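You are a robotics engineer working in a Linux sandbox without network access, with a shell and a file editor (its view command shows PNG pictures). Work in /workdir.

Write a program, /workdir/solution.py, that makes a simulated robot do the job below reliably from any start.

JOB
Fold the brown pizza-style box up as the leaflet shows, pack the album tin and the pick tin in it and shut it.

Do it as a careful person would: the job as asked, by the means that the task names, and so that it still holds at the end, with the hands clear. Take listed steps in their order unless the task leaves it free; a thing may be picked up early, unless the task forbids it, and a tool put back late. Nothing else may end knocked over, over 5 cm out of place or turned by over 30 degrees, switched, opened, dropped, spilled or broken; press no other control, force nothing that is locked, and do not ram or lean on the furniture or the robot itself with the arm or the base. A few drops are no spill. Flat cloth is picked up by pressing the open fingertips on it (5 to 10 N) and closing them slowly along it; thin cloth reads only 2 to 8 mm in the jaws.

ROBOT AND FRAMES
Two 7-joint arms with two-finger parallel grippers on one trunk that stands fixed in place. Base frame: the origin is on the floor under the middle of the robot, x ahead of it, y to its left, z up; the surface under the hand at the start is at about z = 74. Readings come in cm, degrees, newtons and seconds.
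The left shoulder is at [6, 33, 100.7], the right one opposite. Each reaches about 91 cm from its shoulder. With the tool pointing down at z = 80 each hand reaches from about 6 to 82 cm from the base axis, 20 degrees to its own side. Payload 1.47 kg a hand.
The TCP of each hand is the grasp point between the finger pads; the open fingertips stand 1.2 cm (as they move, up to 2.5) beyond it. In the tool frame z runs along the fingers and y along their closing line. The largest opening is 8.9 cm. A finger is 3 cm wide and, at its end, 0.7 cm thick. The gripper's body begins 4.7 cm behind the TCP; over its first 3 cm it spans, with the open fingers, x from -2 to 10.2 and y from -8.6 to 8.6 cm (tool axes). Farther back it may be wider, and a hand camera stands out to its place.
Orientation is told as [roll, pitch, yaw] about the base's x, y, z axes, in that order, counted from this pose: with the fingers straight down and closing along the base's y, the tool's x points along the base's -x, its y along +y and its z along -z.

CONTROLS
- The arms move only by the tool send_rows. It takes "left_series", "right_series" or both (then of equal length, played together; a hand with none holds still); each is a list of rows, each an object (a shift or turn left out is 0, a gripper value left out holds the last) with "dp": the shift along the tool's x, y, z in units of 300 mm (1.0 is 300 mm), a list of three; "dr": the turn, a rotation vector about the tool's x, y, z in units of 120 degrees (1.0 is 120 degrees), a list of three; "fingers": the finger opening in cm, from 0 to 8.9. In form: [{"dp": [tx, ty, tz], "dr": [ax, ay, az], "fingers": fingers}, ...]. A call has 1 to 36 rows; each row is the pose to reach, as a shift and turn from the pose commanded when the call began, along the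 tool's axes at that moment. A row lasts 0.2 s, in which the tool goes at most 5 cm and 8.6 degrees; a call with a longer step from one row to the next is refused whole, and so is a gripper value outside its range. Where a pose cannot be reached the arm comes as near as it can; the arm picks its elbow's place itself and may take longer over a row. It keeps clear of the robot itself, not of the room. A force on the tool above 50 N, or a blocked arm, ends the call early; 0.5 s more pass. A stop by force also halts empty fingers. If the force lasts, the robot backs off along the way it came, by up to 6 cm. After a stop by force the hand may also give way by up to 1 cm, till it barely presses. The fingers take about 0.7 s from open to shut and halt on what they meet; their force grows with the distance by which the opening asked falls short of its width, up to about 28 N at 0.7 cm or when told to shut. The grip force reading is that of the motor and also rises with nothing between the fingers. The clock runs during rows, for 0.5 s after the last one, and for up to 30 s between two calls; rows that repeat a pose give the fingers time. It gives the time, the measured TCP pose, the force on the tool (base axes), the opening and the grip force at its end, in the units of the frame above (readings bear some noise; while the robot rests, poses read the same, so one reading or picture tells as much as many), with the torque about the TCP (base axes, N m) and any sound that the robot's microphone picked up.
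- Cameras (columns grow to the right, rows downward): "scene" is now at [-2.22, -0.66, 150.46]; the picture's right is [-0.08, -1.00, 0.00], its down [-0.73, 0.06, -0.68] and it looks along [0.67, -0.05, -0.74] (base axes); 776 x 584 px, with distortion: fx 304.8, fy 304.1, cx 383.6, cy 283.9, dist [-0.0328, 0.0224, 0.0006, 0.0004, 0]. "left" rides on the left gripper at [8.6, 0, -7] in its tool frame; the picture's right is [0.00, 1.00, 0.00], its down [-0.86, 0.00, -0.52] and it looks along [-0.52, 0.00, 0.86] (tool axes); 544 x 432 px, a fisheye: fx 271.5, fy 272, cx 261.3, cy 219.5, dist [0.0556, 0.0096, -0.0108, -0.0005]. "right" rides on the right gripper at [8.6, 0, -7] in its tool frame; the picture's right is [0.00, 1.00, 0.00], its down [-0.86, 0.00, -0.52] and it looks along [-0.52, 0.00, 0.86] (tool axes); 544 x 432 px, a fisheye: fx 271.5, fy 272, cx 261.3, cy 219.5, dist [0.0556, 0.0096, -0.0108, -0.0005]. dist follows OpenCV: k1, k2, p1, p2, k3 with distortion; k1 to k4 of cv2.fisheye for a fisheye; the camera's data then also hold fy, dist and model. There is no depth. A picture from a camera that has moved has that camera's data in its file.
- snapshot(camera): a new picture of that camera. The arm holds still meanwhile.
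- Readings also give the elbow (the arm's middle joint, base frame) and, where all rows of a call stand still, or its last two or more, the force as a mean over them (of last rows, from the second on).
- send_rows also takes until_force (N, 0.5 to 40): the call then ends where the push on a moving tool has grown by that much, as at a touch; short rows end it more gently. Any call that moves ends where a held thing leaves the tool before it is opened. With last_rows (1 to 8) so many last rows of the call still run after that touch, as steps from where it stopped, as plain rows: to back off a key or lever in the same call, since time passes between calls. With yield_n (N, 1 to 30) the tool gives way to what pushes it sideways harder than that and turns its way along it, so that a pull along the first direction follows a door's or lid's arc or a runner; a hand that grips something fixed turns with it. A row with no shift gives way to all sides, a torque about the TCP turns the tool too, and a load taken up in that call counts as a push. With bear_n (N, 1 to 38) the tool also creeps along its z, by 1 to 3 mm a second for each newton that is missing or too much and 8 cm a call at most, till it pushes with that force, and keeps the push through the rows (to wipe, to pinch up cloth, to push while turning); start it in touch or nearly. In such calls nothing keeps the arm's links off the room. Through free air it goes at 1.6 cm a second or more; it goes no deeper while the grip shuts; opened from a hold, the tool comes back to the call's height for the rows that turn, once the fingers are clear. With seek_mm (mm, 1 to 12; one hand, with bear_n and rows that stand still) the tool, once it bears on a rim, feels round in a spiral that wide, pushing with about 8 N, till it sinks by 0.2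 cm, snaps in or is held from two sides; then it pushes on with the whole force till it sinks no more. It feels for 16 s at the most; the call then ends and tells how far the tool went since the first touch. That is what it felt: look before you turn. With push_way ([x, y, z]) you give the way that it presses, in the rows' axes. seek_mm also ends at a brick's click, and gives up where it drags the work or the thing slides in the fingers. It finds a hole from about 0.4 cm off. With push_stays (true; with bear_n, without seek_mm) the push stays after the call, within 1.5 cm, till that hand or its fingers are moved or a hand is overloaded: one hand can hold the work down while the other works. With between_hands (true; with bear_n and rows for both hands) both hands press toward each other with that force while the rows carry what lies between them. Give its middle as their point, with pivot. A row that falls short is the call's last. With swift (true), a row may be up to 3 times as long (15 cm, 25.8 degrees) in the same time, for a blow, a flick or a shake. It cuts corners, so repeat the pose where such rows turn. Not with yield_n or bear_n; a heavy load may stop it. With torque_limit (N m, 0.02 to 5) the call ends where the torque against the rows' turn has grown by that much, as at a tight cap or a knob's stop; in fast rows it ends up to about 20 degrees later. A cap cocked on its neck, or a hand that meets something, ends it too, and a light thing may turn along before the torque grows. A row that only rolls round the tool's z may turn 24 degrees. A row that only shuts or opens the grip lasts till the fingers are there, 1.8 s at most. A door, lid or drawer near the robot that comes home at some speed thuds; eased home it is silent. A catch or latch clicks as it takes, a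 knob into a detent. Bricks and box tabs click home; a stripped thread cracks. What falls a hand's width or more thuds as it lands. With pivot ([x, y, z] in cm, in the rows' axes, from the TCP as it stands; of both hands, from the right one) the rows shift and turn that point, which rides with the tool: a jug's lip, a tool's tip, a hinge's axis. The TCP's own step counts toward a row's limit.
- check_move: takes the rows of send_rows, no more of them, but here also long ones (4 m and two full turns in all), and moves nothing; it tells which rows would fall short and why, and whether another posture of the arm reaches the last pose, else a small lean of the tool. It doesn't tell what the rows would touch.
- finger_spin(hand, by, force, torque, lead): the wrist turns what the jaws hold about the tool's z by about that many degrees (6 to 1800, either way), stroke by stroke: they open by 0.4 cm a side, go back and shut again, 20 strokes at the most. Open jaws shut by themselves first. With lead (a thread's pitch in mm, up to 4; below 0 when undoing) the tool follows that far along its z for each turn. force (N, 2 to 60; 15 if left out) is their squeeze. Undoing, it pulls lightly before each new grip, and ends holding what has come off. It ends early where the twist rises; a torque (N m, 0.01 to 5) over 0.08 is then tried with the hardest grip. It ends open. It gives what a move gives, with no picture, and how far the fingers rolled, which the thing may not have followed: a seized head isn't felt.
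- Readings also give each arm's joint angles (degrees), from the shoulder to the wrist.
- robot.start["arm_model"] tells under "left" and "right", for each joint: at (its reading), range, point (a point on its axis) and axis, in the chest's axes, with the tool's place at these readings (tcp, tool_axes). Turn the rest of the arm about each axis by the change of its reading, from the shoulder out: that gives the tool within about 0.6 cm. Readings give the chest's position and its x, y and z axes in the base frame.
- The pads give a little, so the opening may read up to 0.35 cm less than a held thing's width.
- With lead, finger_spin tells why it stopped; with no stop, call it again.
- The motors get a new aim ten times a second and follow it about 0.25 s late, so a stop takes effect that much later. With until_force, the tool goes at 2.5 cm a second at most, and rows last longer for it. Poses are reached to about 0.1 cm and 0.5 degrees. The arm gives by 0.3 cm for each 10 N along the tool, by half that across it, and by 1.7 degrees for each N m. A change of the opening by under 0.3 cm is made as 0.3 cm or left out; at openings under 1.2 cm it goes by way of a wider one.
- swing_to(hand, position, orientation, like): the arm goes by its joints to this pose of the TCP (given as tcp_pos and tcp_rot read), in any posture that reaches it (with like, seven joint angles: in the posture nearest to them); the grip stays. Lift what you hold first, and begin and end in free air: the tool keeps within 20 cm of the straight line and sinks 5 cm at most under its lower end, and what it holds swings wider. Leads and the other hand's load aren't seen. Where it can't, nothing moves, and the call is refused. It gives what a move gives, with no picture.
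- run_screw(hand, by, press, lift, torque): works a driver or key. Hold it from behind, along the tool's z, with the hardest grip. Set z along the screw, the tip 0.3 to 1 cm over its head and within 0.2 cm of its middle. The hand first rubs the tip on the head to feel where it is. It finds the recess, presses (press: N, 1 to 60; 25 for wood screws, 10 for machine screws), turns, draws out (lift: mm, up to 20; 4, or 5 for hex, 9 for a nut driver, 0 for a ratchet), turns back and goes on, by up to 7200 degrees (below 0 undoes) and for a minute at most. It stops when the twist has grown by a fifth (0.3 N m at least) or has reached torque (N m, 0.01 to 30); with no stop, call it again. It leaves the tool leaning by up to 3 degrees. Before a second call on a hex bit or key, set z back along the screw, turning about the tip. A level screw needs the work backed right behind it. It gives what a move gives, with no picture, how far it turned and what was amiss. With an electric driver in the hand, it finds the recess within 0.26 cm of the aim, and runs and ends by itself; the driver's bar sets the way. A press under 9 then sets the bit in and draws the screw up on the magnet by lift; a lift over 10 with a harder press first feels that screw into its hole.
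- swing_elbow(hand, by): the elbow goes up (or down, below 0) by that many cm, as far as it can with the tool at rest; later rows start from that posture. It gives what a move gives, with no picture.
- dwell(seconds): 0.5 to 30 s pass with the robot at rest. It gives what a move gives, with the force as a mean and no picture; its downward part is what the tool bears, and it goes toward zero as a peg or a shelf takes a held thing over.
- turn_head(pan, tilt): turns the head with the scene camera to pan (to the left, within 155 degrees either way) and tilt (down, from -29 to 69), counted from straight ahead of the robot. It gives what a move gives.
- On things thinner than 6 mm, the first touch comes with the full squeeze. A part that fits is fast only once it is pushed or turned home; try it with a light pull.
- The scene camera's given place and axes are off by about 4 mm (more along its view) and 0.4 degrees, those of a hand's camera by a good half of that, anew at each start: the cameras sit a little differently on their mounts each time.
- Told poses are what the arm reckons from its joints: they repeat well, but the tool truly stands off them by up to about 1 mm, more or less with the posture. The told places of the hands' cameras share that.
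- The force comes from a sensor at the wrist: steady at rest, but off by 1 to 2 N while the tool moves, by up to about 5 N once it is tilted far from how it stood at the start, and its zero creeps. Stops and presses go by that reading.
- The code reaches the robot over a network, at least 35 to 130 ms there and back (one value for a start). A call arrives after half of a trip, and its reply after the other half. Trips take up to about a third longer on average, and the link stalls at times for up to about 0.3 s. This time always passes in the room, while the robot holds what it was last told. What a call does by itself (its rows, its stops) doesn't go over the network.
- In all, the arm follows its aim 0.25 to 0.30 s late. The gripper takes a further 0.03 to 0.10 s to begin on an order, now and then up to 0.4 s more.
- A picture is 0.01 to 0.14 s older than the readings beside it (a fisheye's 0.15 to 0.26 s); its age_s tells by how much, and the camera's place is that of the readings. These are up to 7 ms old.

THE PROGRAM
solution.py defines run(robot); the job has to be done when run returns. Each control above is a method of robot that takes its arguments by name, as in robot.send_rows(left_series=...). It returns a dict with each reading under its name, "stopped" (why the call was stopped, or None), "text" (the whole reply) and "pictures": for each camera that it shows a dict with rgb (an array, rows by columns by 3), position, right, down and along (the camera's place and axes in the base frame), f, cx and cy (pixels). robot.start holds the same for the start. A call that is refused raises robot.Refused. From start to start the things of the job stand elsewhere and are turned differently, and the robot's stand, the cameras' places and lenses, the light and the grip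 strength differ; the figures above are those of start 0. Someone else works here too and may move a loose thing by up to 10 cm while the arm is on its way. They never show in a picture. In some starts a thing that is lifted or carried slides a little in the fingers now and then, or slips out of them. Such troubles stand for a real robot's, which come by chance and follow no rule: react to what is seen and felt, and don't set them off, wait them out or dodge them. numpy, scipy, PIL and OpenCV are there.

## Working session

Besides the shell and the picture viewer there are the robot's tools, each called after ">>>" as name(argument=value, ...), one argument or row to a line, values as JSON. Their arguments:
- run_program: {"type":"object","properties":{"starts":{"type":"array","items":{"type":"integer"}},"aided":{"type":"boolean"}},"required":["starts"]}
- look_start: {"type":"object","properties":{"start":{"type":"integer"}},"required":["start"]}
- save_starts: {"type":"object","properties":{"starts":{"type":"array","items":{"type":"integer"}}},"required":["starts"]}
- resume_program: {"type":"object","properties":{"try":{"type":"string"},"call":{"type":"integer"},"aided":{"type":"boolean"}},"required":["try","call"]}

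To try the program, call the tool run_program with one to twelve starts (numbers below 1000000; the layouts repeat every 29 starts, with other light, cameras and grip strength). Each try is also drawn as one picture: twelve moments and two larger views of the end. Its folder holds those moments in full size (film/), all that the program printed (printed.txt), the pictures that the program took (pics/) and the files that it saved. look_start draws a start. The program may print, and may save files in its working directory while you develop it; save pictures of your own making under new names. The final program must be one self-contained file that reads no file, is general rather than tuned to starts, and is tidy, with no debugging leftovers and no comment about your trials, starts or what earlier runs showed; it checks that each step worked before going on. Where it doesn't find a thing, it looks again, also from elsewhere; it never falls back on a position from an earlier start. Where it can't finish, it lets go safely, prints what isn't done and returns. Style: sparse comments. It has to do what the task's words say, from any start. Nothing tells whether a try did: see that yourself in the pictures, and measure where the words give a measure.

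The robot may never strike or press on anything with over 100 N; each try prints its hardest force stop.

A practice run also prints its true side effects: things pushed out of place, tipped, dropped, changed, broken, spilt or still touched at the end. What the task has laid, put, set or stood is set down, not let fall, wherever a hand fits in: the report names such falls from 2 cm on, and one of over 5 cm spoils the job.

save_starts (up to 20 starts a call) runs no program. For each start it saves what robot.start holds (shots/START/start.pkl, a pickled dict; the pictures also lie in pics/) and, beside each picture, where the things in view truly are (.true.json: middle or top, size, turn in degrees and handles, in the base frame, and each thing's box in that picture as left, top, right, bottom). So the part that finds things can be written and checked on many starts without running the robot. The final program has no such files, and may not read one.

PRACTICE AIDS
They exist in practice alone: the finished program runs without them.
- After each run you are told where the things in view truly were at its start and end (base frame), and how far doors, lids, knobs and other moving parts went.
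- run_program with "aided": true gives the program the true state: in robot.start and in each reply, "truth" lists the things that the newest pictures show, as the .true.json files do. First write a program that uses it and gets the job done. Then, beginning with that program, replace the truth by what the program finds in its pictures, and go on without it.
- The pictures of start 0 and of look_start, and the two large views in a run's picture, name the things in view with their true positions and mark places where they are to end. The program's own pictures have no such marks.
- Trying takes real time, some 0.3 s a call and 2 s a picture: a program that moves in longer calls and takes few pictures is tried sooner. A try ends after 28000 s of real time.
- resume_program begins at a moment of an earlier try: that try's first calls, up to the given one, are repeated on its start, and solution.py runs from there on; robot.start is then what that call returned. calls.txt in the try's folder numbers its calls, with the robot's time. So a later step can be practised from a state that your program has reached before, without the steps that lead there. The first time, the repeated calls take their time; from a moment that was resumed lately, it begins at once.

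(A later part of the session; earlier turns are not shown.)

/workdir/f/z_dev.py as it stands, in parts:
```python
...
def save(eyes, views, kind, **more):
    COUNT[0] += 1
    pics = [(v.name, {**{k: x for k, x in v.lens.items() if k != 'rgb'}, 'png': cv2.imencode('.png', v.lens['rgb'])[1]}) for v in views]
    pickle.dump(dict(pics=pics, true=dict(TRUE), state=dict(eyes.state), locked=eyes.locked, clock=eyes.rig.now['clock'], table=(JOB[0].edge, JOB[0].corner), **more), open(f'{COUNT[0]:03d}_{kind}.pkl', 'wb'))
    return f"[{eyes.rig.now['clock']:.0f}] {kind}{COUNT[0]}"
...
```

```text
truly, at the end (base frame, cm): brown pizza-style box middle [50.9, 0.4, 74.1], turned 180.0 degrees; brown pizza-style box wall top middle [50.9, 7.8, 79.5], turned to 88.4 degrees (shut 90.0, open 0.0); brown pizza-style box lid flap middle [50.9, 6.9, 77.3], turned to 87.5 degrees (shut 90.0, open 0.0); brown pizza-style box front wall middle [50.9, 8.1, 76.8], turned to 89.5 degrees (shut 90.0, open 0.0); brown pizza-style box inner wall middle [50.9, 7.4, 76.9], turned to 90.8 degrees (shut 90.0, open 0.0); brown pizza-style box lid middle [50.9, -0.3, 79.5], turned to 92.2 degrees (shut 90.0, open 0.0); brown pizza-style box left front ear middle [57.1, 7.7, 76.8], turned to 89.6 degrees (shut 90.0, open 0.0); brown pizza-style box right lid wing middle [42.4, 0.1, 77.5], turned to 95.0 degrees (shut 90.0, open 0.0); brown pizza-style box right side middle [41.8, 0.5, 76.8], turned to 91.1 degrees (shut 90.0, open 0.0); brown pizza-style box left side middle [60.0, 0.4, 76.8], turned to 90.4 degrees (shut 90.0, open 0.0); brown pizza-style box back wall middle [50.9, -7.4, 76.8], turned to 87.6 degrees (shut 90.0, open 0.0); brown pizza-style box left back ear middle [57.1,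 -7.0, 76.8], turned to 89.5 degrees (shut 90.0, open 0.0); mallet stick middle [75.8, 37.6, 75.9], turned -90.0 degrees; mallet stick middle [75.8, 42.4, 75.9], turned -90.0 degrees; stick rest middle [75.8, 40.0, 75.0], turned -90.0 degrees
truly, parts that move: brown pizza-style box right back ear turns from 90 (shut) to 0 (open) degrees: 0 at the start, -2.7 to 159.6 on the way, 89.5 at the end; brown pizza-style box right side turns from 90 (shut) to 0 (open) degrees: 0 at the start, 0 to 135.8 on the way, 91.1 at the end; brown pizza-style box inner wall turns from 90 (shut) to 0 (open) degrees: -0 at the start, -0 to 111.3 on the way, 90.8 at the end; brown pizza-style box right lid wing turns from 90 (shut) to 0 (open) degrees: 0 at the start, 0 to 162.7 on the way, 95 at the end; brown pizza-style box back wall turns from 90 (shut) to 0 (open) degrees: -0 at the start, -0.2 to 90.6 on the way, 87.6 at the end; brown pizza-style box wall top turns from 90 (shut) to 0 (open) degrees: -0 at the start, -0 to 110.4 on the way, 88.4 at the end; brown pizza-style box right front ear turns from 90 (shut) to 0 (open) degrees: -0 at the start, -2.7 to 142.3 on the way, 89.6 at the end; brown pizza-style box front wall turns from 90 (shut) to 0 (open) degrees: -0 at the start, -0 to 90.5 on the way, 89.5 at the end
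the right hand was stopped: stopped in row 1 (right hand): the force on the tool passed its limit at 50 N (the readings are from after the stop); the commanded pose is now the measured one; looking again
The box is folded, packed and shut.

start 587: the program ran to its end; ended at 794 s after 464 calls; force stops 0; side effects: none; picture: runs/063_start587/film.png
truly, at the start (base frame, cm): brown pizza-style box middle [62.6, -21.5, 74.1], turned 176.0 degrees; album tin middle [76.5, 1.9, 74.9], turned -112.0 degrees; brown pizza-style box inside top [62.6, -21.7, 74.3], turned 176.0 degrees; pick tin middle [82.4, -25.9, 74.8], turned -25.0 degrees; brown pizza-style box right back ear middle [50.1, -30.9, 74.1], turned to 0.0 degrees (shut 90.0, open 0.0); green resonator tube middle [69.8, 40.8, 76.4], turned 90.0 degrees; brown pizza-style box right side middle [50.8, -20.7, 74.1], turned to -0.0 degrees (shut 90.0, open 0.0); mallet head middle [64.3, 37.5, 75.1], turned 90.0 degrees; brown pizza-style box right lid wing middle [50.4, -41.1, 74.1], turned to 0.0 degrees (shut 90.0, open 0.0); brown pizza-style box right front ear middle [51.6, -10.4, 74.1], turned to -0.0 degrees (shut 90.0, open 0.0); blue resonator tube middle [76.3, 40.8, 76.1], turned 90.0 degrees; mallet head middle [69.8, 34.5, 75.1], turned 90.0 degrees; orange-dot bar middle [74.8, 77.5, 74.6], turned -91.0 degrees; brown pizza-style box back wall middle [61.8, -31.8, 74.1], turned to -0.0 degrees (shut 90.0, open 0.0); yellow resonator tube middle [76.3, 34.5, 76.9], turned 90.0 degrees; brown pizza-style box lid middle [61.1, -41.6, 74.1], turned to 0.0 degrees (shut 90.0, open 0.0)
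truly, at the end (base frame, cm): brown pizza-style box middle [50.5, 0.3, 74.1], turned 179.0 degrees; brown pizza-style box wall top middle [50.6, 7.7, 79.5], turned to 89.3 degrees (shut 90.0, open 0.0); brown pizza-style box lid flap middle [50.6, 6.9, 77.2], turned to 87.3 degrees (shut 90.0, open 0.0); brown pizza-style box front wall middle [50.6, 8.0, 76.8], turned to 89.5 degrees (shut 90.0, open 0.0); brown pizza-style box inner wall middle [50.6, 7.3, 76.8], turned to 90.0 degrees (shut 90.0, open 0.0); brown pizza-style box lid middle [50.5, -0.4, 79.4], turned to 92.4 degrees (shut 90.0, open 0.0); brown pizza-style box left front ear middle [56.8, 7.6, 76.8], turned to 89.6 degrees (shut 90.0, open 0.0); brown pizza-style box right lid wing middle [41.9, 0.0, 77.4], turned to 94.4 degrees (shut 90.0, open 0.0); brown pizza-style box left lid wing middle [59.1, -0.1, 77.4], turned to 93.7 degrees (shut 90.0, open 0.0); brown pizza-style box back wall middle [50.4, -7.4, 76.8], turned to 87.6 degrees (shut 90.0, open 0.0); brown pizza-style box right side middle [41.4, 0.4, 76.8], turned to 91.1 degrees (shut 90.0, open 0.0); brown pizza-style box left side middle [59.6, 0.2, 76.8], turned to 89.9 degrees (shut 90.0, open 0.0); brown pizza-style box left back ear middle [56.6, -7.1, 76.8], turned to 89.5 degrees (shut 90.0, open 0.0); mallet stick middle [75.8, 22.6, 75.9], turned -90.0 degrees; mallet stick middle [75.8, 27.5, 75.9], turned -90.0 degrees; mallet head middle [64.3, 37.5, 75.1], turned 90.0 degrees
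truly, parts that move: brown pizza-style box right back ear turns from 90 (shut) to 0 (open) degrees: 0 at the start, -4.5 to 159.4 on the way, 89.5 at the end; brown pizza-style box right side turns from 90 (shut) to 0 (open) degrees: -0 at the start, -0 to 136.8 on the way, 91.1 at the end; brown pizza-style box right lid wing turns from 90 (shut) to 0 (open) degrees: 0 at the start, 0 to 162 on the way, 94.4 at the end; brown pizza-style box right front ear turns from 90 (shut) to 0 (open) degrees: -0 at the start, -4.6 to 142.6 on the way, 89.6 at the end; brown pizza-style box back wall turns from 90 (shut) to 0 (open) degrees: -0 at the start, -0.3 to 90.6 on the way, 87.6 at the end; brown pizza-style box lid turns from 90 (shut) to 0 (open) degrees: 0 at the start, -0.1 to 92.4 on the way, 92.4 at the end; brown pizza-style box front wall turns from 90 (shut) to 0 (open) degrees: -0 at the start, -0 to 90.5 on the way, 89.5 at the end; brown pizza-style box wall top turns from 90 (shut) to 0 (open) degrees: -0 at the start, -0 to 110.9 on the way, 89.3 at the end
the pick tin was lost on the way; looking again
The box is folded, packed and shut.

start 590: the program ran to its end; ended at 697 s after 406 calls; force stops 0; side effects: none; picture: runs/063_start590/film.png
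truly, at the start (base frame, cm): brown pizza-style box middle [61.1, 16.5, 74.1], turned -168.0 degrees; album tin middle [82.0, 14.4, 74.9], turned -86.0 degrees; brown pizza-style box inside top [61.1, 16.3, 74.3], turned -168.0 degrees; pick tin middle [84.4, 2.9, 74.8], turned -90.0 degrees; brown pizza-style box right front ear middle [47.4, 24.0, 74.1], turned to -0.0 degrees (shut 90.0, open 0.0); brown pizza-style box right side middle [49.6, 14.0, 74.1], turned to -0.0 degrees (shut 90.0, open 0.0); brown pizza-style box right lid wing middle [55.0, -5.8, 74.1], turned to 0.0 degrees (shut 90.0, open 0.0); brown pizza-style box right back ear middle [51.8, 3.9, 74.1], turned to 0.0 degrees (shut 90.0, open 0.0); brown pizza-style box front wall middle [58.9, 26.6, 74.1], turned to -0.0 degrees (shut 90.0, open 0.0); brown pizza-style box wall top middle [58.3, 29.5, 74.1], turned to -0.0 degrees (shut 90.0, open 0.0); brown pizza-style box inner wall middle [57.6, 32.4, 74.1], turned to -0.0 degrees (shut 90.0, open 0.0); brown pizza-style box lid middle [65.4, -3.2, 74.1], turned to 0.0 degrees (shut 90.0, open 0.0); brown pizza-style box back wall middle [63.3, 6.4, 74.1], turned to -0.0 degrees (shut 90.0, open 0.0); brown pizza-style box lid flap middle [67.4, -12.3, 74.1], turned to 0.0 degrees (shut 90.0, open 0.0); brown pizza-style box left front ear middle [70.4, 29.0, 74.1], turned to -0.0 degrees (shut 90.0, open 0.0); brown pizza-style box left side middle [72.6, 19.0, 74.1], turned to 0.0 degrees (shut 90.0, open 0.0)
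truly, at the end (base frame, cm): brown pizza-style box middle [50.7, 0.3, 74.1], turned -179.0 degrees; brown pizza-style box wall top middle [50.7, 7.7, 79.5], turned to 89.9 degrees (shut 90.0, open 0.0); brown pizza-style box lid flap middle [50.7, 6.8, 77.1], turned to 86.8 degrees (shut 90.0, open 0.0); brown pizza-style box front wall middle [50.6, 8.0, 76.8], turned to 89.5 degrees (shut 90.0, open 0.0); brown pizza-style box inner wall middle [50.7, 7.3, 76.8], turned to 89.3 degrees (shut 90.0, open 0.0); brown pizza-style box lid middle [50.8, -0.4, 79.4], turned to 93.0 degrees (shut 90.0, open 0.0); brown pizza-style box left front ear middle [56.8, 7.7, 76.8], turned to 89.6 degrees (shut 90.0, open 0.0); brown pizza-style box right lid wing middle [42.2, -0.2, 77.3], turned to 93.8 degrees (shut 90.0, open 0.0); brown pizza-style box left lid wing middle [59.4, 0.0, 77.3], turned to 92.1 degrees (shut 90.0, open 0.0); brown pizza-style box back wall middle [50.8, -7.4, 76.8], turned to 87.7 degrees (shut 90.0, open 0.0); brown pizza-style box right side middle [41.6, 0.2, 76.8], turned to 91.1 degrees (shut 90.0, open 0.0); brown pizza-style box left side middle [59.9, 0.4, 76.8], turned to 90.4 degrees (shut 90.0, open 0.0); brown pizza-style box left back ear middle [57.0, -6.9, 76.8], turned to 89.5 degrees (shut 90.0, open 0.0); mallet stick middle [75.8, 37.6, 75.9], turned -90.0 degrees; mallet stick middle [75.8, 42.4, 75.9], turned -90.0 degrees; stick rest middle [75.8, 40.0, 75.0], turned -90.0 degrees
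truly, parts that move: brown pizza-style box right front ear turns from 90 (shut) to 0 (open) degrees: -0 at the start, -2.7 to 139.9 on the way, 89.6 at the end; brown pizza-style box right side turns from 90 (shut) to 0 (open) degrees: -0 at the start, -0 to 135.8 on the way, 91.1 at the end; brown pizza-style box right lid wing turns from 90 (shut) to 0 (open) degrees: 0 at the start, 0 to 161.1 on the way, 93.8 at the end; brown pizza-style box right back ear turns from 90 (shut) to 0 (open) degrees: 0 at the start, -2.7 to 159.9 on the way, 89.5 at the end; brown pizza-style box front wall turns from 90 (shut) to 0 (open) degrees: -0 at the start, -0 to 90.5 on the way, 89.5 at the end; brown pizza-style box wall top turns from 90 (shut) to 0 (open) degrees: -0 at the start, -0 to 108.7 on the way, 89.9 at the end; brown pizza-style box inner wall turns from 90 (shut) to 0 (open) degrees: -0 at the start, -0 to 109.8 on the way, 89.3 at the end; brown pizza-style box lid turns from 90 (shut) to 0 (open) degrees: 0 at the start, -0.2 to 93 on the way, 93 at the end
The box is folded, packed and shut.

start 591: the program ran to its end; ended at 724 s after 411 calls; force stops 0; side effects: none; picture: runs/063_start591/film.png
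truly, at the start (base frame, cm): brown pizza-style box middle [56.8, -1.6, 74.1], turned -175.0 degrees; album tin middle [81.5, 1.3, 74.9], turned -128.0 degrees; brown pizza-style box inside top [56.9, -1.8, 74.3], turned -175.0 degrees; pick tin middle [80.3, -9.5, 74.8], turned -124.0 degrees; brown pizza-style box right lid wing middle [47.9, -22.9, 74.1], turned to 0.0 degrees (shut 90.0, open 0.0); brown pizza-style box right back ear middle [45.9, -12.8, 74.1], turned to 0.0 degrees (shut 90.0, open 0.0); brown pizza-style box right front ear middle [44.2, 7.6, 74.1], turned to -0.0 degrees (shut 90.0, open 0.0); brown pizza-style box lid middle [58.5, -21.7, 74.1], turned to 0.0 degrees (shut 90.0, open 0.0); brown pizza-style box back wall middle [57.7, -11.9, 74.1], turned to -0.0 degrees (shut 90.0, open 0.0); brown pizza-style box right side middle [45.1, -2.6, 74.1], turned to 0.0 degrees (shut 90.0, open 0.0); brown pizza-style box lid flap middle [59.3, -31.0, 74.1], turned to 0.0 degrees (shut 90.0, open 0.0); brown pizza-style box wall top middle [55.7, 11.7, 74.1], turned to -0.0 degrees (shut 90.0, open 0.0); brown pizza-style box inner wall middle [55.5, 14.6, 74.1], turned to -0.0 degrees (shut 90.0, open 0.0); brown pizza-style box front wall middle [56.0, 8.7, 74.1], turned to -0.0 degrees (shut 90.0, open 0.0); brown pizza-style box left lid wing middle [69.2, -21.1, 74.1], turned to 0.0 degrees (shut 90.0, open 0.0); brown pizza-style box left back ear middle [69.5, -10.8, 74.1], turned to 0.0 degrees (shut 90.0, open 0.0)
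truly, at the end (base frame, cm): brown pizza-style box middle [50.8, 0.3, 74.1], turned 180.0 degrees; brown pizza-style box wall top middle [50.8, 7.6, 79.5], turned to 89.2 degrees (shut 90.0, open 0.0); brown pizza-style box lid flap middle [50.8, 6.8, 77.2], turned to 87.1 degrees (shut 90.0, open 0.0); brown pizza-style box front wall middle [50.8, 7.9, 76.8], turned to 89.5 degrees (shut 90.0, open 0.0); brown pizza-style box inner wall middle [50.8, 7.2, 76.8], turned to 90.1 degrees (shut 90.0, open 0.0); brown pizza-style box lid middle [50.8, -0.5, 79.4], turned to 92.7 degrees (shut 90.0, open 0.0); brown pizza-style box left front ear middle [57.0, 7.6, 76.8], turned to 89.6 degrees (shut 90.0, open 0.0); brown pizza-style box left lid wing middle [59.4, -0.2, 77.4], turned to 92.6 degrees (shut 90.0, open 0.0); brown pizza-style box right lid wing middle [42.2, -0.1, 77.4], turned to 93.8 degrees (shut 90.0, open 0.0); brown pizza-style box back wall middle [50.7, -7.5, 76.8], turned to 87.6 degrees (shut 90.0, open 0.0); brown pizza-style box left side middle [59.9, 0.2, 76.8], turned to 90.1 degrees (shut 90.0, open 0.0); brown pizza-style box right side middle [41.7, 0.3, 76.8], turned to 91.1 degrees (shut 90.0, open 0.0); brown pizza-style box left back ear middle [56.9, -7.1, 76.8], turned to 89.5 degrees (shut 90.0, open 0.0); mallet stick middle [75.8, 27.6, 75.9], turned -90.0 degrees; mallet stick middle [75.8, 32.5, 75.9], turned -90.0 degrees; stick rest middle [75.8, 30.0, 75.0], turned -90.0 degrees
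truly, parts that move: brown pizza-style box right lid wing turns from 90 (shut) to 0 (open) degrees: 0 at the start, 0 to 160.9 on the way, 93.8 at the end; brown pizza-style box right back ear turns from 90 (shut) to 0 (open) degrees: 0 at the start, -2.2 to 159 on the way, 89.5 at the end; brown pizza-style box right front ear turns from 90 (shut) to 0 (open) degrees: -0 at the start, -2.3 to 141.9 on the way, 89.6 at the end; brown pizza-style box lid turns from 90 (shut) to 0 (open) degrees: 0 at the start, -0.1 to 92.7 on the way, 92.7 at the end; brown pizza-style box back wall turns from 90 (shut) to 0 (open) degrees: -0 at the start, -0.2 to 90.5 on the way, 87.6 at the end; brown pizza-style box right side turns from 90 (shut) to 0 (open) degrees: 0 at the start, 0 to 135.5 on the way, 91.1 at the end; brown pizza-style box lid flap turns from 90 (shut) to 0 (open) degrees: 0 at the start, 0 to 104 on the way, 87.1 at the end; brown pizza-style box wall top turns from 90 (shut) to 0 (open) degrees: -0 at the start, -0 to 108.7 on the way, 89.2 at the end
The box is folded, packed and shut.

start 593: the program ran to its end; ended at 720 s after 412 calls; force stops 0; side effects: none; picture: runs/063_start593/film.png
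truly, at the start (base frame, cm): brown pizza-style box middle [61.5, -9.6, 74.1], turned -166.0 degrees; album tin middle [82.9, -2.2, 74.9], turned -90.0 degrees; brown pizza-style box inside top [61.5, -9.8, 74.3], turned -166.0 degrees; pick tin middle [82.2, -11.9, 74.8], turned 87.0 degrees; brown pizza-style box inner wall middle [57.5, 6.1, 74.1], turned to -0.0 degrees (shut 90.0, open 0.0); brown pizza-style box right front ear middle [47.5, -2.6, 74.1], turned to -0.0 degrees (shut 90.0, open 0.0); brown pizza-style box wall top middle [58.2, 3.3, 74.1], turned to -0.0 degrees (shut 90.0, open 0.0); brown pizza-style box front wall middle [58.9, 0.4, 74.1], turned to -0.0 degrees (shut 90.0, open 0.0); brown pizza-style box right back ear middle [52.5, -22.5, 74.1], turned to 0.0 degrees (shut 90.0, open 0.0); brown pizza-style box right side middle [50.0, -12.5, 74.1], turned to -0.0 degrees (shut 90.0, open 0.0); brown pizza-style box left front ear middle [70.4, 3.2, 74.1], turned to -0.0 degrees (shut 90.0, open 0.0); brown pizza-style box right lid wing middle [56.1, -32.1, 74.1], turned to 0.0 degrees (shut 90.0, open 0.0); mallet stick middle [75.8, 22.6, 75.9], turned -90.0 degrees; mallet head middle [64.3, 37.5, 75.1], turned 90.0 degrees; mallet stick middle [75.8, 27.5, 75.9], turned -90.0 degrees; mallet head middle [69.8, 34.5, 75.1], turned 90.0 degrees
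truly, at the end (base frame, cm): brown pizza-style box middle [50.7, 0.4, 74.1], turned 180.0 degrees; brown pizza-style box wall top middle [50.7, 7.8, 79.5], turned to 90.3 degrees (shut 90.0, open 0.0); brown pizza-style box front wall middle [50.7, 8.1, 76.8], turned to 89.5 degrees (shut 90.0, open 0.0); brown pizza-style box lid flap middle [50.7, 6.9, 77.0], turned to 86.6 degrees (shut 90.0, open 0.0); brown pizza-style box inner wall middle [50.7, 7.4, 76.8], turned to 88.9 degrees (shut 90.0, open 0.0); brown pizza-style box lid middle [50.7, -0.3, 79.3], turned to 93.1 degrees (shut 90.0, open 0.0); brown pizza-style box left front ear middle [56.9, 7.7, 76.8], turned to 89.6 degrees (shut 90.0, open 0.0); brown pizza-style box right lid wing middle [42.1, 0.0, 77.3], turned to 94.0 degrees (shut 90.0, open 0.0); brown pizza-style box left lid wing middle [59.3, 0.0, 77.3], turned to 93.3 degrees (shut 90.0, open 0.0); brown pizza-style box back wall middle [50.7, -7.4, 76.8], turned to 87.7 degrees (shut 90.0, open 0.0); brown pizza-style box right side middle [41.6, 0.4, 76.8], turned to 91.1 degrees (shut 90.0, open 0.0); brown pizza-style box left side middle [59.8, 0.4, 76.8], turned to 90.5 degrees (shut 90.0, open 0.0); brown pizza-style box left back ear middle [56.9, -6.9, 76.8], turned to 89.5 degrees (shut 90.0, open 0.0); mallet stick middle [75.8, 22.6, 75.9], turned -90.0 degrees; mallet stick middle [75.8, 27.5, 75.9], turned -90.0 degrees; mallet head middle [64.3, 37.5, 75.1], turned 90.0 degrees
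truly, parts that move: brown pizza-style box inner wall turns from 90 (shut) to 0 (open) degrees: -0 at the start, -0 to 110.1 on the way, 88.9 at the end; brown pizza-style box right front ear turns from 90 (shut) to 0 (open) degrees: -0 at the start, -1.1 to 141.5 on the way, 89.6 at the end; brown pizza-style box wall top turns from 90 (shut) to 0 (open) degrees: -0 at the start, -0 to 112.9 on the way, 90.3 at the end; brown pizza-style box front wall turns from 90 (shut) to 0 (open) degrees: -0 at the start, -0 to 90.5 on the way, 89.5 at the end; brown pizza-style box right back ear turns from 90 (shut) to 0 (open) degrees: 0 at the start, -1 to 159 on the way, 89.5 at the end; brown pizza-style box right side turns from 90 (shut) to 0 (open) degrees: -0 at the start, -0 to 134.8 on the way, 91.1 at the end; brown pizza-style box left front ear turns from 90 (shut) to 0 (open) degrees: -0 at the start, -2.9 to 149.2 on the way, 89.6 at the end; brown pizza-style box right lid wing turns from 90 (shut) to 0 (open) degrees: 0 at the start, 0 to 161.3 on the way, 94 at the end
The box is folded, packed and shut.

start 595: the program ran to its end; ended at 722 s after 398 calls; force stops 0; side effects: none; picture: runs/063_start595/film.png
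truly, at the start (base frame, cm): brown pizza-style box middle [56.5, 2.1, 74.1], turned 164.0 degrees; album tin middle [79.7, -16.8, 74.9], turned 64.0 degrees; brown pizza-style box inside top [56.4, 2.0, 74.3], turned 164.0 degrees; pick tin middle [81.9, 11.0, 74.8], turned -177.0 degrees; brown pizza-style box right lid wing middle [40.5, -14.5, 74.1], turned to 0.0 degrees (shut 90.0, open 0.0); brown pizza-style box lid flap middle [48.2, -26.2, 74.1], turned to 0.0 degrees (shut 90.0, open 0.0); brown pizza-style box lid middle [50.8, -17.2, 74.1], turned to -0.0 degrees (shut 90.0, open 0.0); brown pizza-style box right front ear middle [48.0, 15.3, 74.1], turned to -0.0 degrees (shut 90.0, open 0.0); brown pizza-style box right back ear middle [42.3, -4.4, 74.1], turned to 0.0 degrees (shut 90.0, open 0.0); brown pizza-style box back wall middle [53.6, -7.8, 74.1], turned to -0.0 degrees (shut 90.0, open 0.0); brown pizza-style box right side middle [45.1, 5.4, 74.1], turned to 0.0 degrees (shut 90.0, open 0.0); brown pizza-style box inner wall middle [61.0, 17.8, 74.1], turned to -0.0 degrees (shut 90.0, open 0.0); brown pizza-style box wall top middle [60.2, 14.9, 74.1], turned to -0.0 degrees (shut 90.0, open 0.0); brown pizza-style box front wall middle [59.3, 12.1, 74.1], turned to -0.0 degrees (shut 90.0, open 0.0); brown pizza-style box left lid wing middle [61.1, -20.5, 74.1], turned to 0.0 degrees (shut 90.0, open 0.0); brown pizza-style box left back ear middle [64.9, -11.0, 74.1], turned to 0.0 degrees (shut 90.0, open 0.0)
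truly, at the end (base frame, cm): brown pizza-style box middle [50.6, 0.4, 74.1], turned 180.0 degrees; brown pizza-style box wall top middle [50.6, 7.7, 79.5], turned to 89.5 degrees (shut 90.0, open 0.0); brown pizza-style box lid flap middle [50.6, 6.9, 77.2], turned to 87.2 degrees (shut 90.0, open 0.0); brown pizza-style box front wall middle [50.6, 8.1, 76.8], turned to 89.5 degrees (shut 90.0, open 0.0); brown pizza-style box inner wall middle [50.6, 7.3, 76.8], turned to 89.7 degrees (shut 90.0, open 0.0); brown pizza-style box lid middle [50.6, -0.3, 79.4], turned to 92.5 degrees (shut 90.0, open 0.0); brown pizza-style box left front ear middle [56.8, 7.7, 76.8], turned to 89.6 degrees (shut 90.0, open 0.0); brown pizza-style box right lid wing middle [42.0, 0.0, 77.4], turned to 92.7 degrees (shut 90.0, open 0.0); brown pizza-style box left lid wing middle [59.2, -0.1, 77.4], turned to 92.0 degrees (shut 90.0, open 0.0); brown pizza-style box right side middle [41.5, 0.4, 76.8], turned to 91.1 degrees (shut 90.0, open 0.0); brown pizza-style box back wall middle [50.5, -7.4, 76.8], turned to 87.6 degrees (shut 90.0, open 0.0); brown pizza-style box left side middle [59.7, 0.3, 76.8], turned to 89.8 degrees (shut 90.0, open 0.0); brown pizza-style box left back ear middle [56.8, -7.0, 76.8], turned to 89.5 degrees (shut 90.0, open 0.0); mallet stick middle [75.8, 37.6, 75.9], turned -90.0 degrees; mallet stick middle [75.8, 42.5, 75.9], turned -90.0 degrees; stick rest middle [75.8, 40.0, 75.0], turned -90.0 degrees
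truly, parts that move: brown pizza-style box right lid wing turns from 90 (shut) to 0 (open) degrees: 0 at the start, 0 to 159.1 on the way, 92.7 at the end; brown pizza-style box lid flap turns from 90 (shut) to 0 (open) degrees: 0 at the start, 0 to 107.6 on the way, 87.2 at the end; brown pizza-style box lid turns from 90 (shut) to 0 (open) degrees: -0 at the start, -0.1 to 92.5 on the way, 92.5 at the end; brown pizza-style box right front ear turns from 90 (shut) to 0 (open) degrees: -0 at the start, -3.3 to 141.4 on the way, 89.6 at the end; brown pizza-style box right back ear turns from 90 (shut) to 0 (open) degrees: 0 at the start, -3.3 to 157 on the way, 89.5 at the end; brown pizza-style box back wall turns from 90 (shut) to 0 (open) degrees: -0 at the start, -0.2 to 90.5 on the way, 87.6 at the end; brown pizza-style box right side turns from 90 (shut) to 0 (open) degrees: 0 at the start, 0 to 136.2 on the way, 91.1 at the end; brown pizza-style box inner wall turns from 90 (shut) to 0 (open) degrees: -0 at the start, -0 to 109.3 on the way, 89.7 at the end
The box is folded, packed and shut.

start 596: the program ran to its end; ended at 735 s after 421 calls; force stops 0; side effects: none; picture: runs/063_start596/film.png
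truly, at the start (base frame, cm): brown pizza-style box middle [58.1, -3.7, 74.1], turned 167.0 degrees; album tin middle [79.2, 18.1, 74.9], turned -78.0 degrees; brown pizza-style box inside top [58.1, -3.9, 74.3], turned 167.0 degrees; pick tin middle [80.6, -4.5, 74.8], turned -99.0 degrees; brown pizza-style box right front ear middle [48.9, 8.9, 74.1], turned to -0.0 degrees (shut 90.0, open 0.0); brown pizza-style box right lid wing middle [43.2, -21.3, 74.1], turned to 0.0 degrees (shut 90.0, open 0.0); brown pizza-style box inner wall middle [61.7, 12.2, 74.1], turned to -0.0 degrees (shut 90.0, open 0.0); brown pizza-style box right back ear middle [44.4, -11.1, 74.1], turned to 0.0 degrees (shut 90.0, open 0.0); brown pizza-style box wall top middle [61.0, 9.3, 74.1], turned to -0.0 degrees (shut 90.0, open 0.0); brown pizza-style box front wall middle [60.4, 6.4, 74.1], turned to -0.0 degrees (shut 90.0, open 0.0); brown pizza-style box right side middle [46.6, -1.1, 74.1], turned to 0.0 degrees (shut 90.0, open 0.0); brown pizza-style box lid middle [53.7, -23.3, 74.1], turned to 0.0 degrees (shut 90.0, open 0.0); brown pizza-style box back wall middle [55.9, -13.8, 74.1], turned to -0.0 degrees (shut 90.0, open 0.0); brown pizza-style box lid flap middle [51.7, -32.5, 74.1], turned to 0.0 degrees (shut 90.0, open 0.0); brown pizza-style box left lid wing middle [64.1, -26.0, 74.1], turned to 0.0 degrees (shut 90.0, open 0.0); brown pizza-style box left back ear middle [67.4, -16.3, 74.1], turned to 0.0 degrees (shut 90.0, open 0.0)
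truly, at the end (base frame, cm): brown pizza-style box middle [51.0, 0.1, 74.1], turned 180.0 degrees; brown pizza-style box wall top middle [51.0, 7.5, 79.5], turned to 88.7 degrees (shut 90.0, open 0.0); brown pizza-style box front wall middle [51.0, 7.8, 76.8], turned to 89.5 degrees (shut 90.0, open 0.0); brown pizza-style box lid flap middle [51.0, 6.7, 77.0], turned to 86.6 degrees (shut 90.0, open 0.0); brown pizza-style box inner wall middle [51.0, 7.1, 76.9], turned to 90.5 degrees (shut 90.0, open 0.0); brown pizza-style box lid middle [51.0, -0.6, 79.3], turned to 93.1 degrees (shut 90.0, open 0.0); brown pizza-style box left front ear middle [57.2, 7.5, 76.8], turned to 89.6 degrees (shut 90.0, open 0.0); brown pizza-style box left lid wing middle [59.5, -0.3, 77.3], turned to 93.5 degrees (shut 90.0, open 0.0); brown pizza-style box right lid wing middle [42.4, -0.3, 77.3], turned to 93.8 degrees (shut 90.0, open 0.0); brown pizza-style box back wall middle [51.0, -7.6, 76.8], turned to 87.7 degrees (shut 90.0, open 0.0); brown pizza-style box left side middle [60.1, 0.1, 76.8], turned to 90.6 degrees (shut 90.0, open 0.0); brown pizza-style box right side middle [41.9, 0.1, 76.8], turned to 91.1 degrees (shut 90.0, open 0.0); brown pizza-style box left back ear middle [57.1, -7.2, 76.8], turned to 89.5 degrees (shut 90.0, open 0.0); mallet stick middle [75.8, 37.6, 75.9], turned -90.0 degrees; mallet stick middle [75.8, 42.5, 75.9], turned -90.0 degrees; stick rest middle [75.8, 40.0, 75.0], turned -90.0 degrees
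truly, parts that move: brown pizza-style box right front ear turns from 90 (shut) to 0 (open) degrees: -0 at the start, -4.2 to 142.8 on the way, 89.6 at the end; brown pizza-style box right lid wing turns from 90 (shut) to 0 (open) degrees: 0 at the start, 0 to 160.9 on the way, 93.8 at the end; brown pizza-style box inner wall turns from 90 (shut) to 0 (open) degrees: -0 at the start, -0 to 110.7 on the way, 90.5 at the end; brown pizza-style box right back ear turns from 90 (shut) to 0 (open) degrees: 0 at the start, -4.2 to 161.2 on the way, 89.5 at the end; brown pizza-style box wall top turns from 90 (shut) to 0 (open) degrees: -0 at the start, -0 to 110.1 on the way, 88.7 at the end; brown pizza-style box front wall turns from 90 (shut) to 0 (open) degrees: -0 at the start, -0 to 90.5 on the way, 89.5 at the end; brown pizza-style box right side turns from 90 (shut) to 0 (open) degrees: 0 at the start, 0 to 136.7 on the way, 91.1 at the end; brown pizza-style box lid turns from 90 (shut) to 0 (open) degrees: 0 at the start, -0.4 to 93.1 on the way, 93.1 at the end
The box is folded, packed and shut.

start 597: the program ran to its end; ended at 708 s after 412 calls; force stops 0; side effects: none; picture: runs/063_start597/film.png
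truly, at the start (base frame, cm): brown pizza-style box middle [59.5, 15.8, 74.1], turned -164.0 degrees; album tin middle [82.0, 7.6, 74.9], turned 11.0 degrees; brown pizza-style box inside top [59.5, 15.6, 74.3], turned -164.0 degrees; pick tin middle [82.6, -14.2, 74.8], turned -50.0 degrees; brown pizza-style box right front ear middle [45.3, 22.4, 74.1], turned to -0.0 degrees (shut 90.0, open 0.0); brown pizza-style box wall top middle [55.8, 28.6, 74.1], turned to -0.0 degrees (shut 90.0, open 0.0); brown pizza-style box front wall middle [56.6, 25.7, 74.1], turned to -0.0 degrees (shut 90.0, open 0.0); brown pizza-style box inner wall middle [54.9, 31.4, 74.1], turned to -0.0 degrees (shut 90.0, open 0.0); brown pizza-style box right side middle [48.1, 12.5, 74.1], turned to 0.0 degrees (shut 90.0, open 0.0); brown pizza-style box right back ear middle [51.0, 2.7, 74.1], turned to 0.0 degrees (shut 90.0, open 0.0); brown pizza-style box left front ear middle [67.9, 29.0, 74.1], turned to -0.0 degrees (shut 90.0, open 0.0); brown pizza-style box back wall middle [62.4, 5.9, 74.1], turned to -0.0 degrees (shut 90.0, open 0.0); brown pizza-style box left side middle [70.8, 19.1, 74.1], turned to 0.0 degrees (shut 90.0, open 0.0); mallet stick middle [75.8, 37.6, 75.9], turned -90.0 degrees; brown pizza-style box left back ear middle [73.7, 9.3, 74.1], turned to 0.0 degrees (shut 90.0, open 0.0); mallet stick middle [75.8, 42.4, 75.9], turned -90.0 degrees
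truly, at the end (base frame, cm): brown pizza-style box middle [50.7, 0.3, 74.1], turned -180.0 degrees; brown pizza-style box wall top middle [50.7, 7.6, 79.5], turned to 88.7 degrees (shut 90.0, open 0.0); brown pizza-style box lid flap middle [50.7, 6.8, 77.4], turned to 87.8 degrees (shut 90.0, open 0.0); brown pizza-style box front wall middle [50.7, 8.0, 76.8], turned to 89.5 degrees (shut 90.0, open 0.0); brown pizza-style box inner wall middle [50.7, 7.2, 76.9], turned to 90.6 degrees (shut 90.0, open 0.0); brown pizza-style box lid middle [50.7, -0.4, 79.5], turned to 91.9 degrees (shut 90.0, open 0.0); brown pizza-style box left front ear middle [56.9, 7.6, 76.8], turned to 89.6 degrees (shut 90.0, open 0.0); brown pizza-style box right lid wing middle [42.1, -0.1, 77.5], turned to 94.0 degrees (shut 90.0, open 0.0); brown pizza-style box left lid wing middle [59.3, -0.1, 77.5], turned to 91.8 degrees (shut 90.0, open 0.0); brown pizza-style box back wall middle [50.7, -7.5, 76.8], turned to 87.6 degrees (shut 90.0, open 0.0); brown pizza-style box right side middle [41.6, 0.3, 76.8], turned to 91.1 degrees (shut 90.0, open 0.0); brown pizza-style box left side middle [59.8, 0.3, 76.8], turned to 89.9 degrees (shut 90.0, open 0.0); brown pizza-style box left back ear middle [56.9, -7.1, 76.8], turned to 89.5 degrees (shut 90.0, open 0.0); mallet stick middle [75.8, 37.6, 75.9], turned -90.0 degrees; mallet stick middle [75.8, 42.4, 75.9], turned -90.0 degrees; stick rest middle [75.8, 40.0, 75.0], turned -90.0 degrees
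truly, parts that move: brown pizza-style box right front ear turns from 90 (shut) to 0 (open) degrees: -0 at the start, -2.7 to 143.3 on the way, 89.6 at the end; brown pizza-style box wall top turns from 90 (shut) to 0 (open) degrees: -0 at the start, -0 to 110.4 on the way, 88.7 at the end; brown pizza-style box front wall turns from 90 (shut) to 0 (open) degrees: -0 at the start, -0 to 90.5 on the way, 89.5 at the end; brown pizza-style box inner wall turns from 90 (shut) to 0 (open) degrees: -0 at the start, -0 to 111 on the way, 90.6 at the end; brown pizza-style box right side turns from 90 (shut) to 0 (open) degrees: 0 at the start, 0 to 135.8 on the way, 91.1 at the end; brown pizza-style box right back ear turns from 90 (shut) to 0 (open) degrees: 0 at the start, -2.7 to 159 on the way, 89.5 at the end; brown pizza-style box left front ear turns from 90 (shut) to 0 (open) degrees: -0 at the start, -3.2 to 145.9 on the way, 89.6 at the end; brown pizza-style box back wall turns from 90 (shut) to 0 (open) degrees: -0 at the start, -0.2 to 90.5 on the way, 87.6 at the end
The box is folded, packed and shut.

start 599: the program ran to its end; ended at 799 s after 453 calls; force stops 0; side effects: none; picture: runs/063_start599/film.png
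truly, at the start (base frame, cm): brown pizza-style box middle [59.1, -11.5, 74.1], turned -164.0 degrees; album tin middle [79.4, 3.5, 74.9], turned -4.0 degrees; brown pizza-style box inside top [59.2, -11.7, 74.3], turned -164.0 degrees; pick tin middle [81.7, -10.5, 74.8], turned -26.0 degrees; brown pizza-style box right lid wing middle [54.6, -34.2, 74.1], turned to 0.0 degrees (shut 90.0, open 0.0); brown pizza-style box right back ear middle [50.7, -24.7, 74.1], turned to 0.0 degrees (shut 90.0, open 0.0); brown pizza-style box lid middle [64.8, -30.8, 74.1], turned to 0.0 degrees (shut 90.0, open 0.0); brown pizza-style box lid flap middle [67.4, -39.8, 74.1], turned to 0.0 degrees (shut 90.0, open 0.0); brown pizza-style box inner wall middle [54.6, 4.1, 74.1], turned to -0.0 degrees (shut 90.0, open 0.0); brown pizza-style box wall top middle [55.4, 1.3, 74.1], turned to -0.0 degrees (shut 90.0, open 0.0); brown pizza-style box back wall middle [62.1, -21.4, 74.1], turned to -0.0 degrees (shut 90.0, open 0.0); brown pizza-style box right front ear middle [44.9, -5.0, 74.1], turned to -0.0 degrees (shut 90.0, open 0.0); brown pizza-style box front wall middle [56.2, -1.6, 74.1], turned to -0.0 degrees (shut 90.0, open 0.0); brown pizza-style box right side middle [47.8, -14.9, 74.1], turned to -0.0 degrees (shut 90.0, open 0.0); brown pizza-style box left lid wing middle [75.2, -28.1, 74.1], turned to 0.0 degrees (shut 90.0, open 0.0); brown pizza-style box left front ear middle [67.6, 1.6, 74.1], turned to -0.0 degrees (shut 90.0, open 0.0)
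truly, at the end (base frame, cm): brown pizza-style box middle [50.4, 0.3, 74.1], turned 179.0 degrees; brown pizza-style box wall top middle [50.5, 7.7, 79.5], turned to 90.0 degrees (shut 90.0, open 0.0); brown pizza-style box lid flap middle [50.5, 6.8, 77.1], turned to 87.0 degrees (shut 90.0, open 0.0); brown pizza-style box front wall middle [50.5, 8.0, 76.8], turned to 89.5 degrees (shut 90.0, open 0.0); brown pizza-style box inner wall middle [50.5, 7.3, 76.8], turned to 89.2 degrees (shut 90.0, open 0.0); brown pizza-style box lid middle [50.4, -0.4, 79.4], turned to 92.7 degrees (shut 90.0, open 0.0); brown pizza-style box left front ear middle [56.7, 7.6, 76.8], turned to 89.6 degrees (shut 90.0, open 0.0); brown pizza-style box left lid wing middle [59.0, -0.2, 77.4], turned to 94.1 degrees (shut 90.0, open 0.0); brown pizza-style box right lid wing middle [41.8, 0.0, 77.4], turned to 93.6 degrees (shut 90.0, open 0.0); brown pizza-style box back wall middle [50.3, -7.5, 76.8], turned to 87.7 degrees (shut 90.0, open 0.0); brown pizza-style box left side middle [59.6, 0.2, 76.8], turned to 89.9 degrees (shut 90.0, open 0.0); brown pizza-style box right side middle [41.3, 0.4, 76.8], turned to 91.1 degrees (shut 90.0, open 0.0); brown pizza-style box left back ear middle [56.6, -7.1, 76.8], turned to 89.9 degrees (shut 90.0, open 0.0); mallet stick middle [75.8, 27.6, 75.9], turned -90.0 degrees; mallet stick middle [75.8, 32.4, 75.9], turned -90.0 degrees; stick rest middle [75.8, 30.0, 75.0], turned -90.0 degrees
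truly, parts that move: brown pizza-style box right lid wing turns from 90 (shut) to 0 (open) degrees: 0 at the start, 0 to 159.9 on the way, 93.6 at the end; brown pizza-style box right back ear turns from 90 (shut) to 0 (open) degrees: 0 at the start, -3.7 to 159.2 on the way, 90.2 at the end; brown pizza-style box lid turns from 90 (shut) to 0 (open) degrees: 0 at the start, -0.3 to 92.7 on the way, 92.7 at the end; brown pizza-style box lid flap turns from 90 (shut) to 0 (open) degrees: 0 at the start, 0 to 119.1 on the way, 87 at the end; brown pizza-style box inner wall turns from 90 (shut) to 0 (open) degrees: -0 at the start, -0 to 110.4 on the way, 89.2 at the end; brown pizza-style box wall top turns from 90 (shut) to 0 (open) degrees: -0 at the start, -0 to 112.8 on the way, 90 at the end; brown pizza-style box back wall turns from 90 (shut) to 0 (open) degrees: -0 at the start, -0.7 to 90.5 on the way, 87.7 at the end; brown pizza-style box right front ear turns from 90 (shut) to 0 (open) degrees: -0 at the start, -3.8 to 142.4 on the way, 89.6 at the end
a hand can't get to its place; looking again
The box is folded, packed and shut.

start 601: the program ran to its end; ended at 762 s after 425 calls; force stops 0; side effects: none; picture: runs/063_start601/film.png
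truly, at the start (base frame, cm): brown pizza-style box middle [59.9, -16.5, 74.1], turned 175.0 degrees; album tin middle [73.2, 8.1, 74.9], turned -120.0 degrees; brown pizza-style box inside top [59.9, -16.7, 74.3], turned 175.0 degrees; pick tin middle [80.8, -24.2, 74.8], turned 57.0 degrees; brown pizza-style box right back ear middle [47.3, -25.7, 74.1], turned to 0.0 degrees (shut 90.0, open 0.0); mallet head middle [64.3, 42.5, 75.1], turned 90.0 degrees; green resonator tube middle [69.8, 45.8, 76.4], turned 90.0 degrees; brown pizza-style box right side middle [48.1, -15.5, 74.1], turned to 0.0 degrees (shut 90.0, open 0.0); brown pizza-style box right lid wing middle [47.5, -36.0, 74.1], turned to 0.0 degrees (shut 90.0, open 0.0); mallet head middle [69.8, 39.5, 75.1], turned 90.0 degrees; brown pizza-style box back wall middle [59.0, -26.8, 74.1], turned to -0.0 degrees (shut 90.0, open 0.0); blue resonator tube middle [76.3, 45.8, 76.1], turned 90.0 degrees; brown pizza-style box right front ear middle [49.0, -5.3, 74.1], turned to -0.0 degrees (shut 90.0, open 0.0); brown pizza-style box lid middle [58.2, -36.6, 74.1], turned to 0.0 degrees (shut 90.0, open 0.0); yellow resonator tube middle [76.3, 39.5, 76.9], turned 90.0 degrees; orange-dot bar middle [74.8, 82.5, 74.6], turned -91.0 degrees
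truly, at the end (base frame, cm): brown pizza-style box middle [50.4, 0.3, 74.1], turned 179.0 degrees; brown pizza-style box wall top middle [50.5, 7.7, 79.5], turned to 90.0 degrees (shut 90.0, open 0.0); brown pizza-style box lid flap middle [50.5, 6.9, 77.3], turned to 87.5 degrees (shut 90.0, open 0.0); brown pizza-style box front wall middle [50.5, 8.0, 76.8], turned to 89.5 degrees (shut 90.0, open 0.0); brown pizza-style box inner wall middle [50.5, 7.3, 76.8], turned to 89.3 degrees (shut 90.0, open 0.0); brown pizza-style box lid middle [50.4, -0.4, 79.5], turned to 92.2 degrees (shut 90.0, open 0.0); brown pizza-style box left front ear middle [56.7, 7.6, 76.8], turned to 89.6 degrees (shut 90.0, open 0.0); brown pizza-style box right lid wing middle [41.8, 0.1, 77.4], turned to 92.9 degrees (shut 90.0, open 0.0); brown pizza-style box left lid wing middle [59.1, -0.2, 77.4], turned to 91.4 degrees (shut 90.0, open 0.0); brown pizza-style box right side middle [41.3, 0.4, 76.8], turned to 91.1 degrees (shut 90.0, open 0.0); brown pizza-style box back wall middle [50.3, -7.4, 76.8], turned to 87.6 degrees (shut 90.0, open 0.0); brown pizza-style box left side middle [59.6, 0.2, 76.8], turned to 90.2 degrees (shut 90.0, open 0.0); brown pizza-style box left back ear middle [56.6, -7.1, 76.8], turned to 89.5 degrees (shut 90.0, open 0.0); mallet stick middle [75.8, 27.6, 75.9], turned -90.0 degrees; mallet stick middle [75.8, 32.5, 75.9], turned -90.0 degrees; stick rest middle [75.8, 30.0, 75.0], turned -90.0 degrees
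truly, parts that move: brown pizza-style box right back ear turns from 90 (shut) to 0 (open) degrees: 0 at the start, -1.8 to 157.3 on the way, 89.5 at the end; brown pizza-style box right side turns from 90 (shut) to 0 (open) degrees: 0 at the start, 0 to 135.3 on the way, 91.1 at the end; brown pizza-style box right lid wing turns from 90 (shut) to 0 (open) degrees: 0 at the start, 0 to 159.3 on the way, 92.9 at the end; brown pizza-style box back wall turns from 90 (shut) to 0 (open) degrees: -0 at the start, -0.3 to 90.5 on the way, 87.6 at the end; brown pizza-style box right front ear turns from 90 (shut) to 0 (open) degrees: -0 at the start, -1.8 to 139.8 on the way, 89.6 at the end; brown pizza-style box lid turns from 90 (shut) to 0 (open) degrees: 0 at the start, -0.1 to 92.2 on the way, 92.2 at the end; brown pizza-style box lid flap turns from 90 (shut) to 0 (open) degrees: 0 at the start, 0 to 113.4 on the way, 87.5 at the end; brown pizza-style box left back ear turns from 90 (shut) to 0 (open) degrees: 0 at the start, -1.8 to 167.1 on the way, 89.5 at the end
The box is folded, packed and shut.
```

```bash
cd /workdir; cat > mont.py <<'E'
import glob,sys,os
from PIL import Image, ImageDraw
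b=sys.argv[1]
ds=sorted(glob.glob(f'runs/{b}_start*'))
W,H=320,254
M=Image.new('RGB',(W*6,H*4))
for i,d in enumerate(ds):
    P=sorted([p for p in glob.glob(d+'/pics/*.png') if 'scene' not in p],key=lambda p:int(os.path.basename(p).split('_')[0]))
    for k,p in enumerate((P[-5],P[-2])):
        im=Image.open(p).convert('RGB').resize((W,H))
        ImageDraw.Draw(im).text((5,5),d.split('_')[1],fill=(255,0,0))
        M.paste(im,((i%3*2+k)*W,(i//3)*H))
M.save(f'm{b}b.png')
E
python3 mont.py 063; python3 mont.py 062
```

```text
(no output)
```

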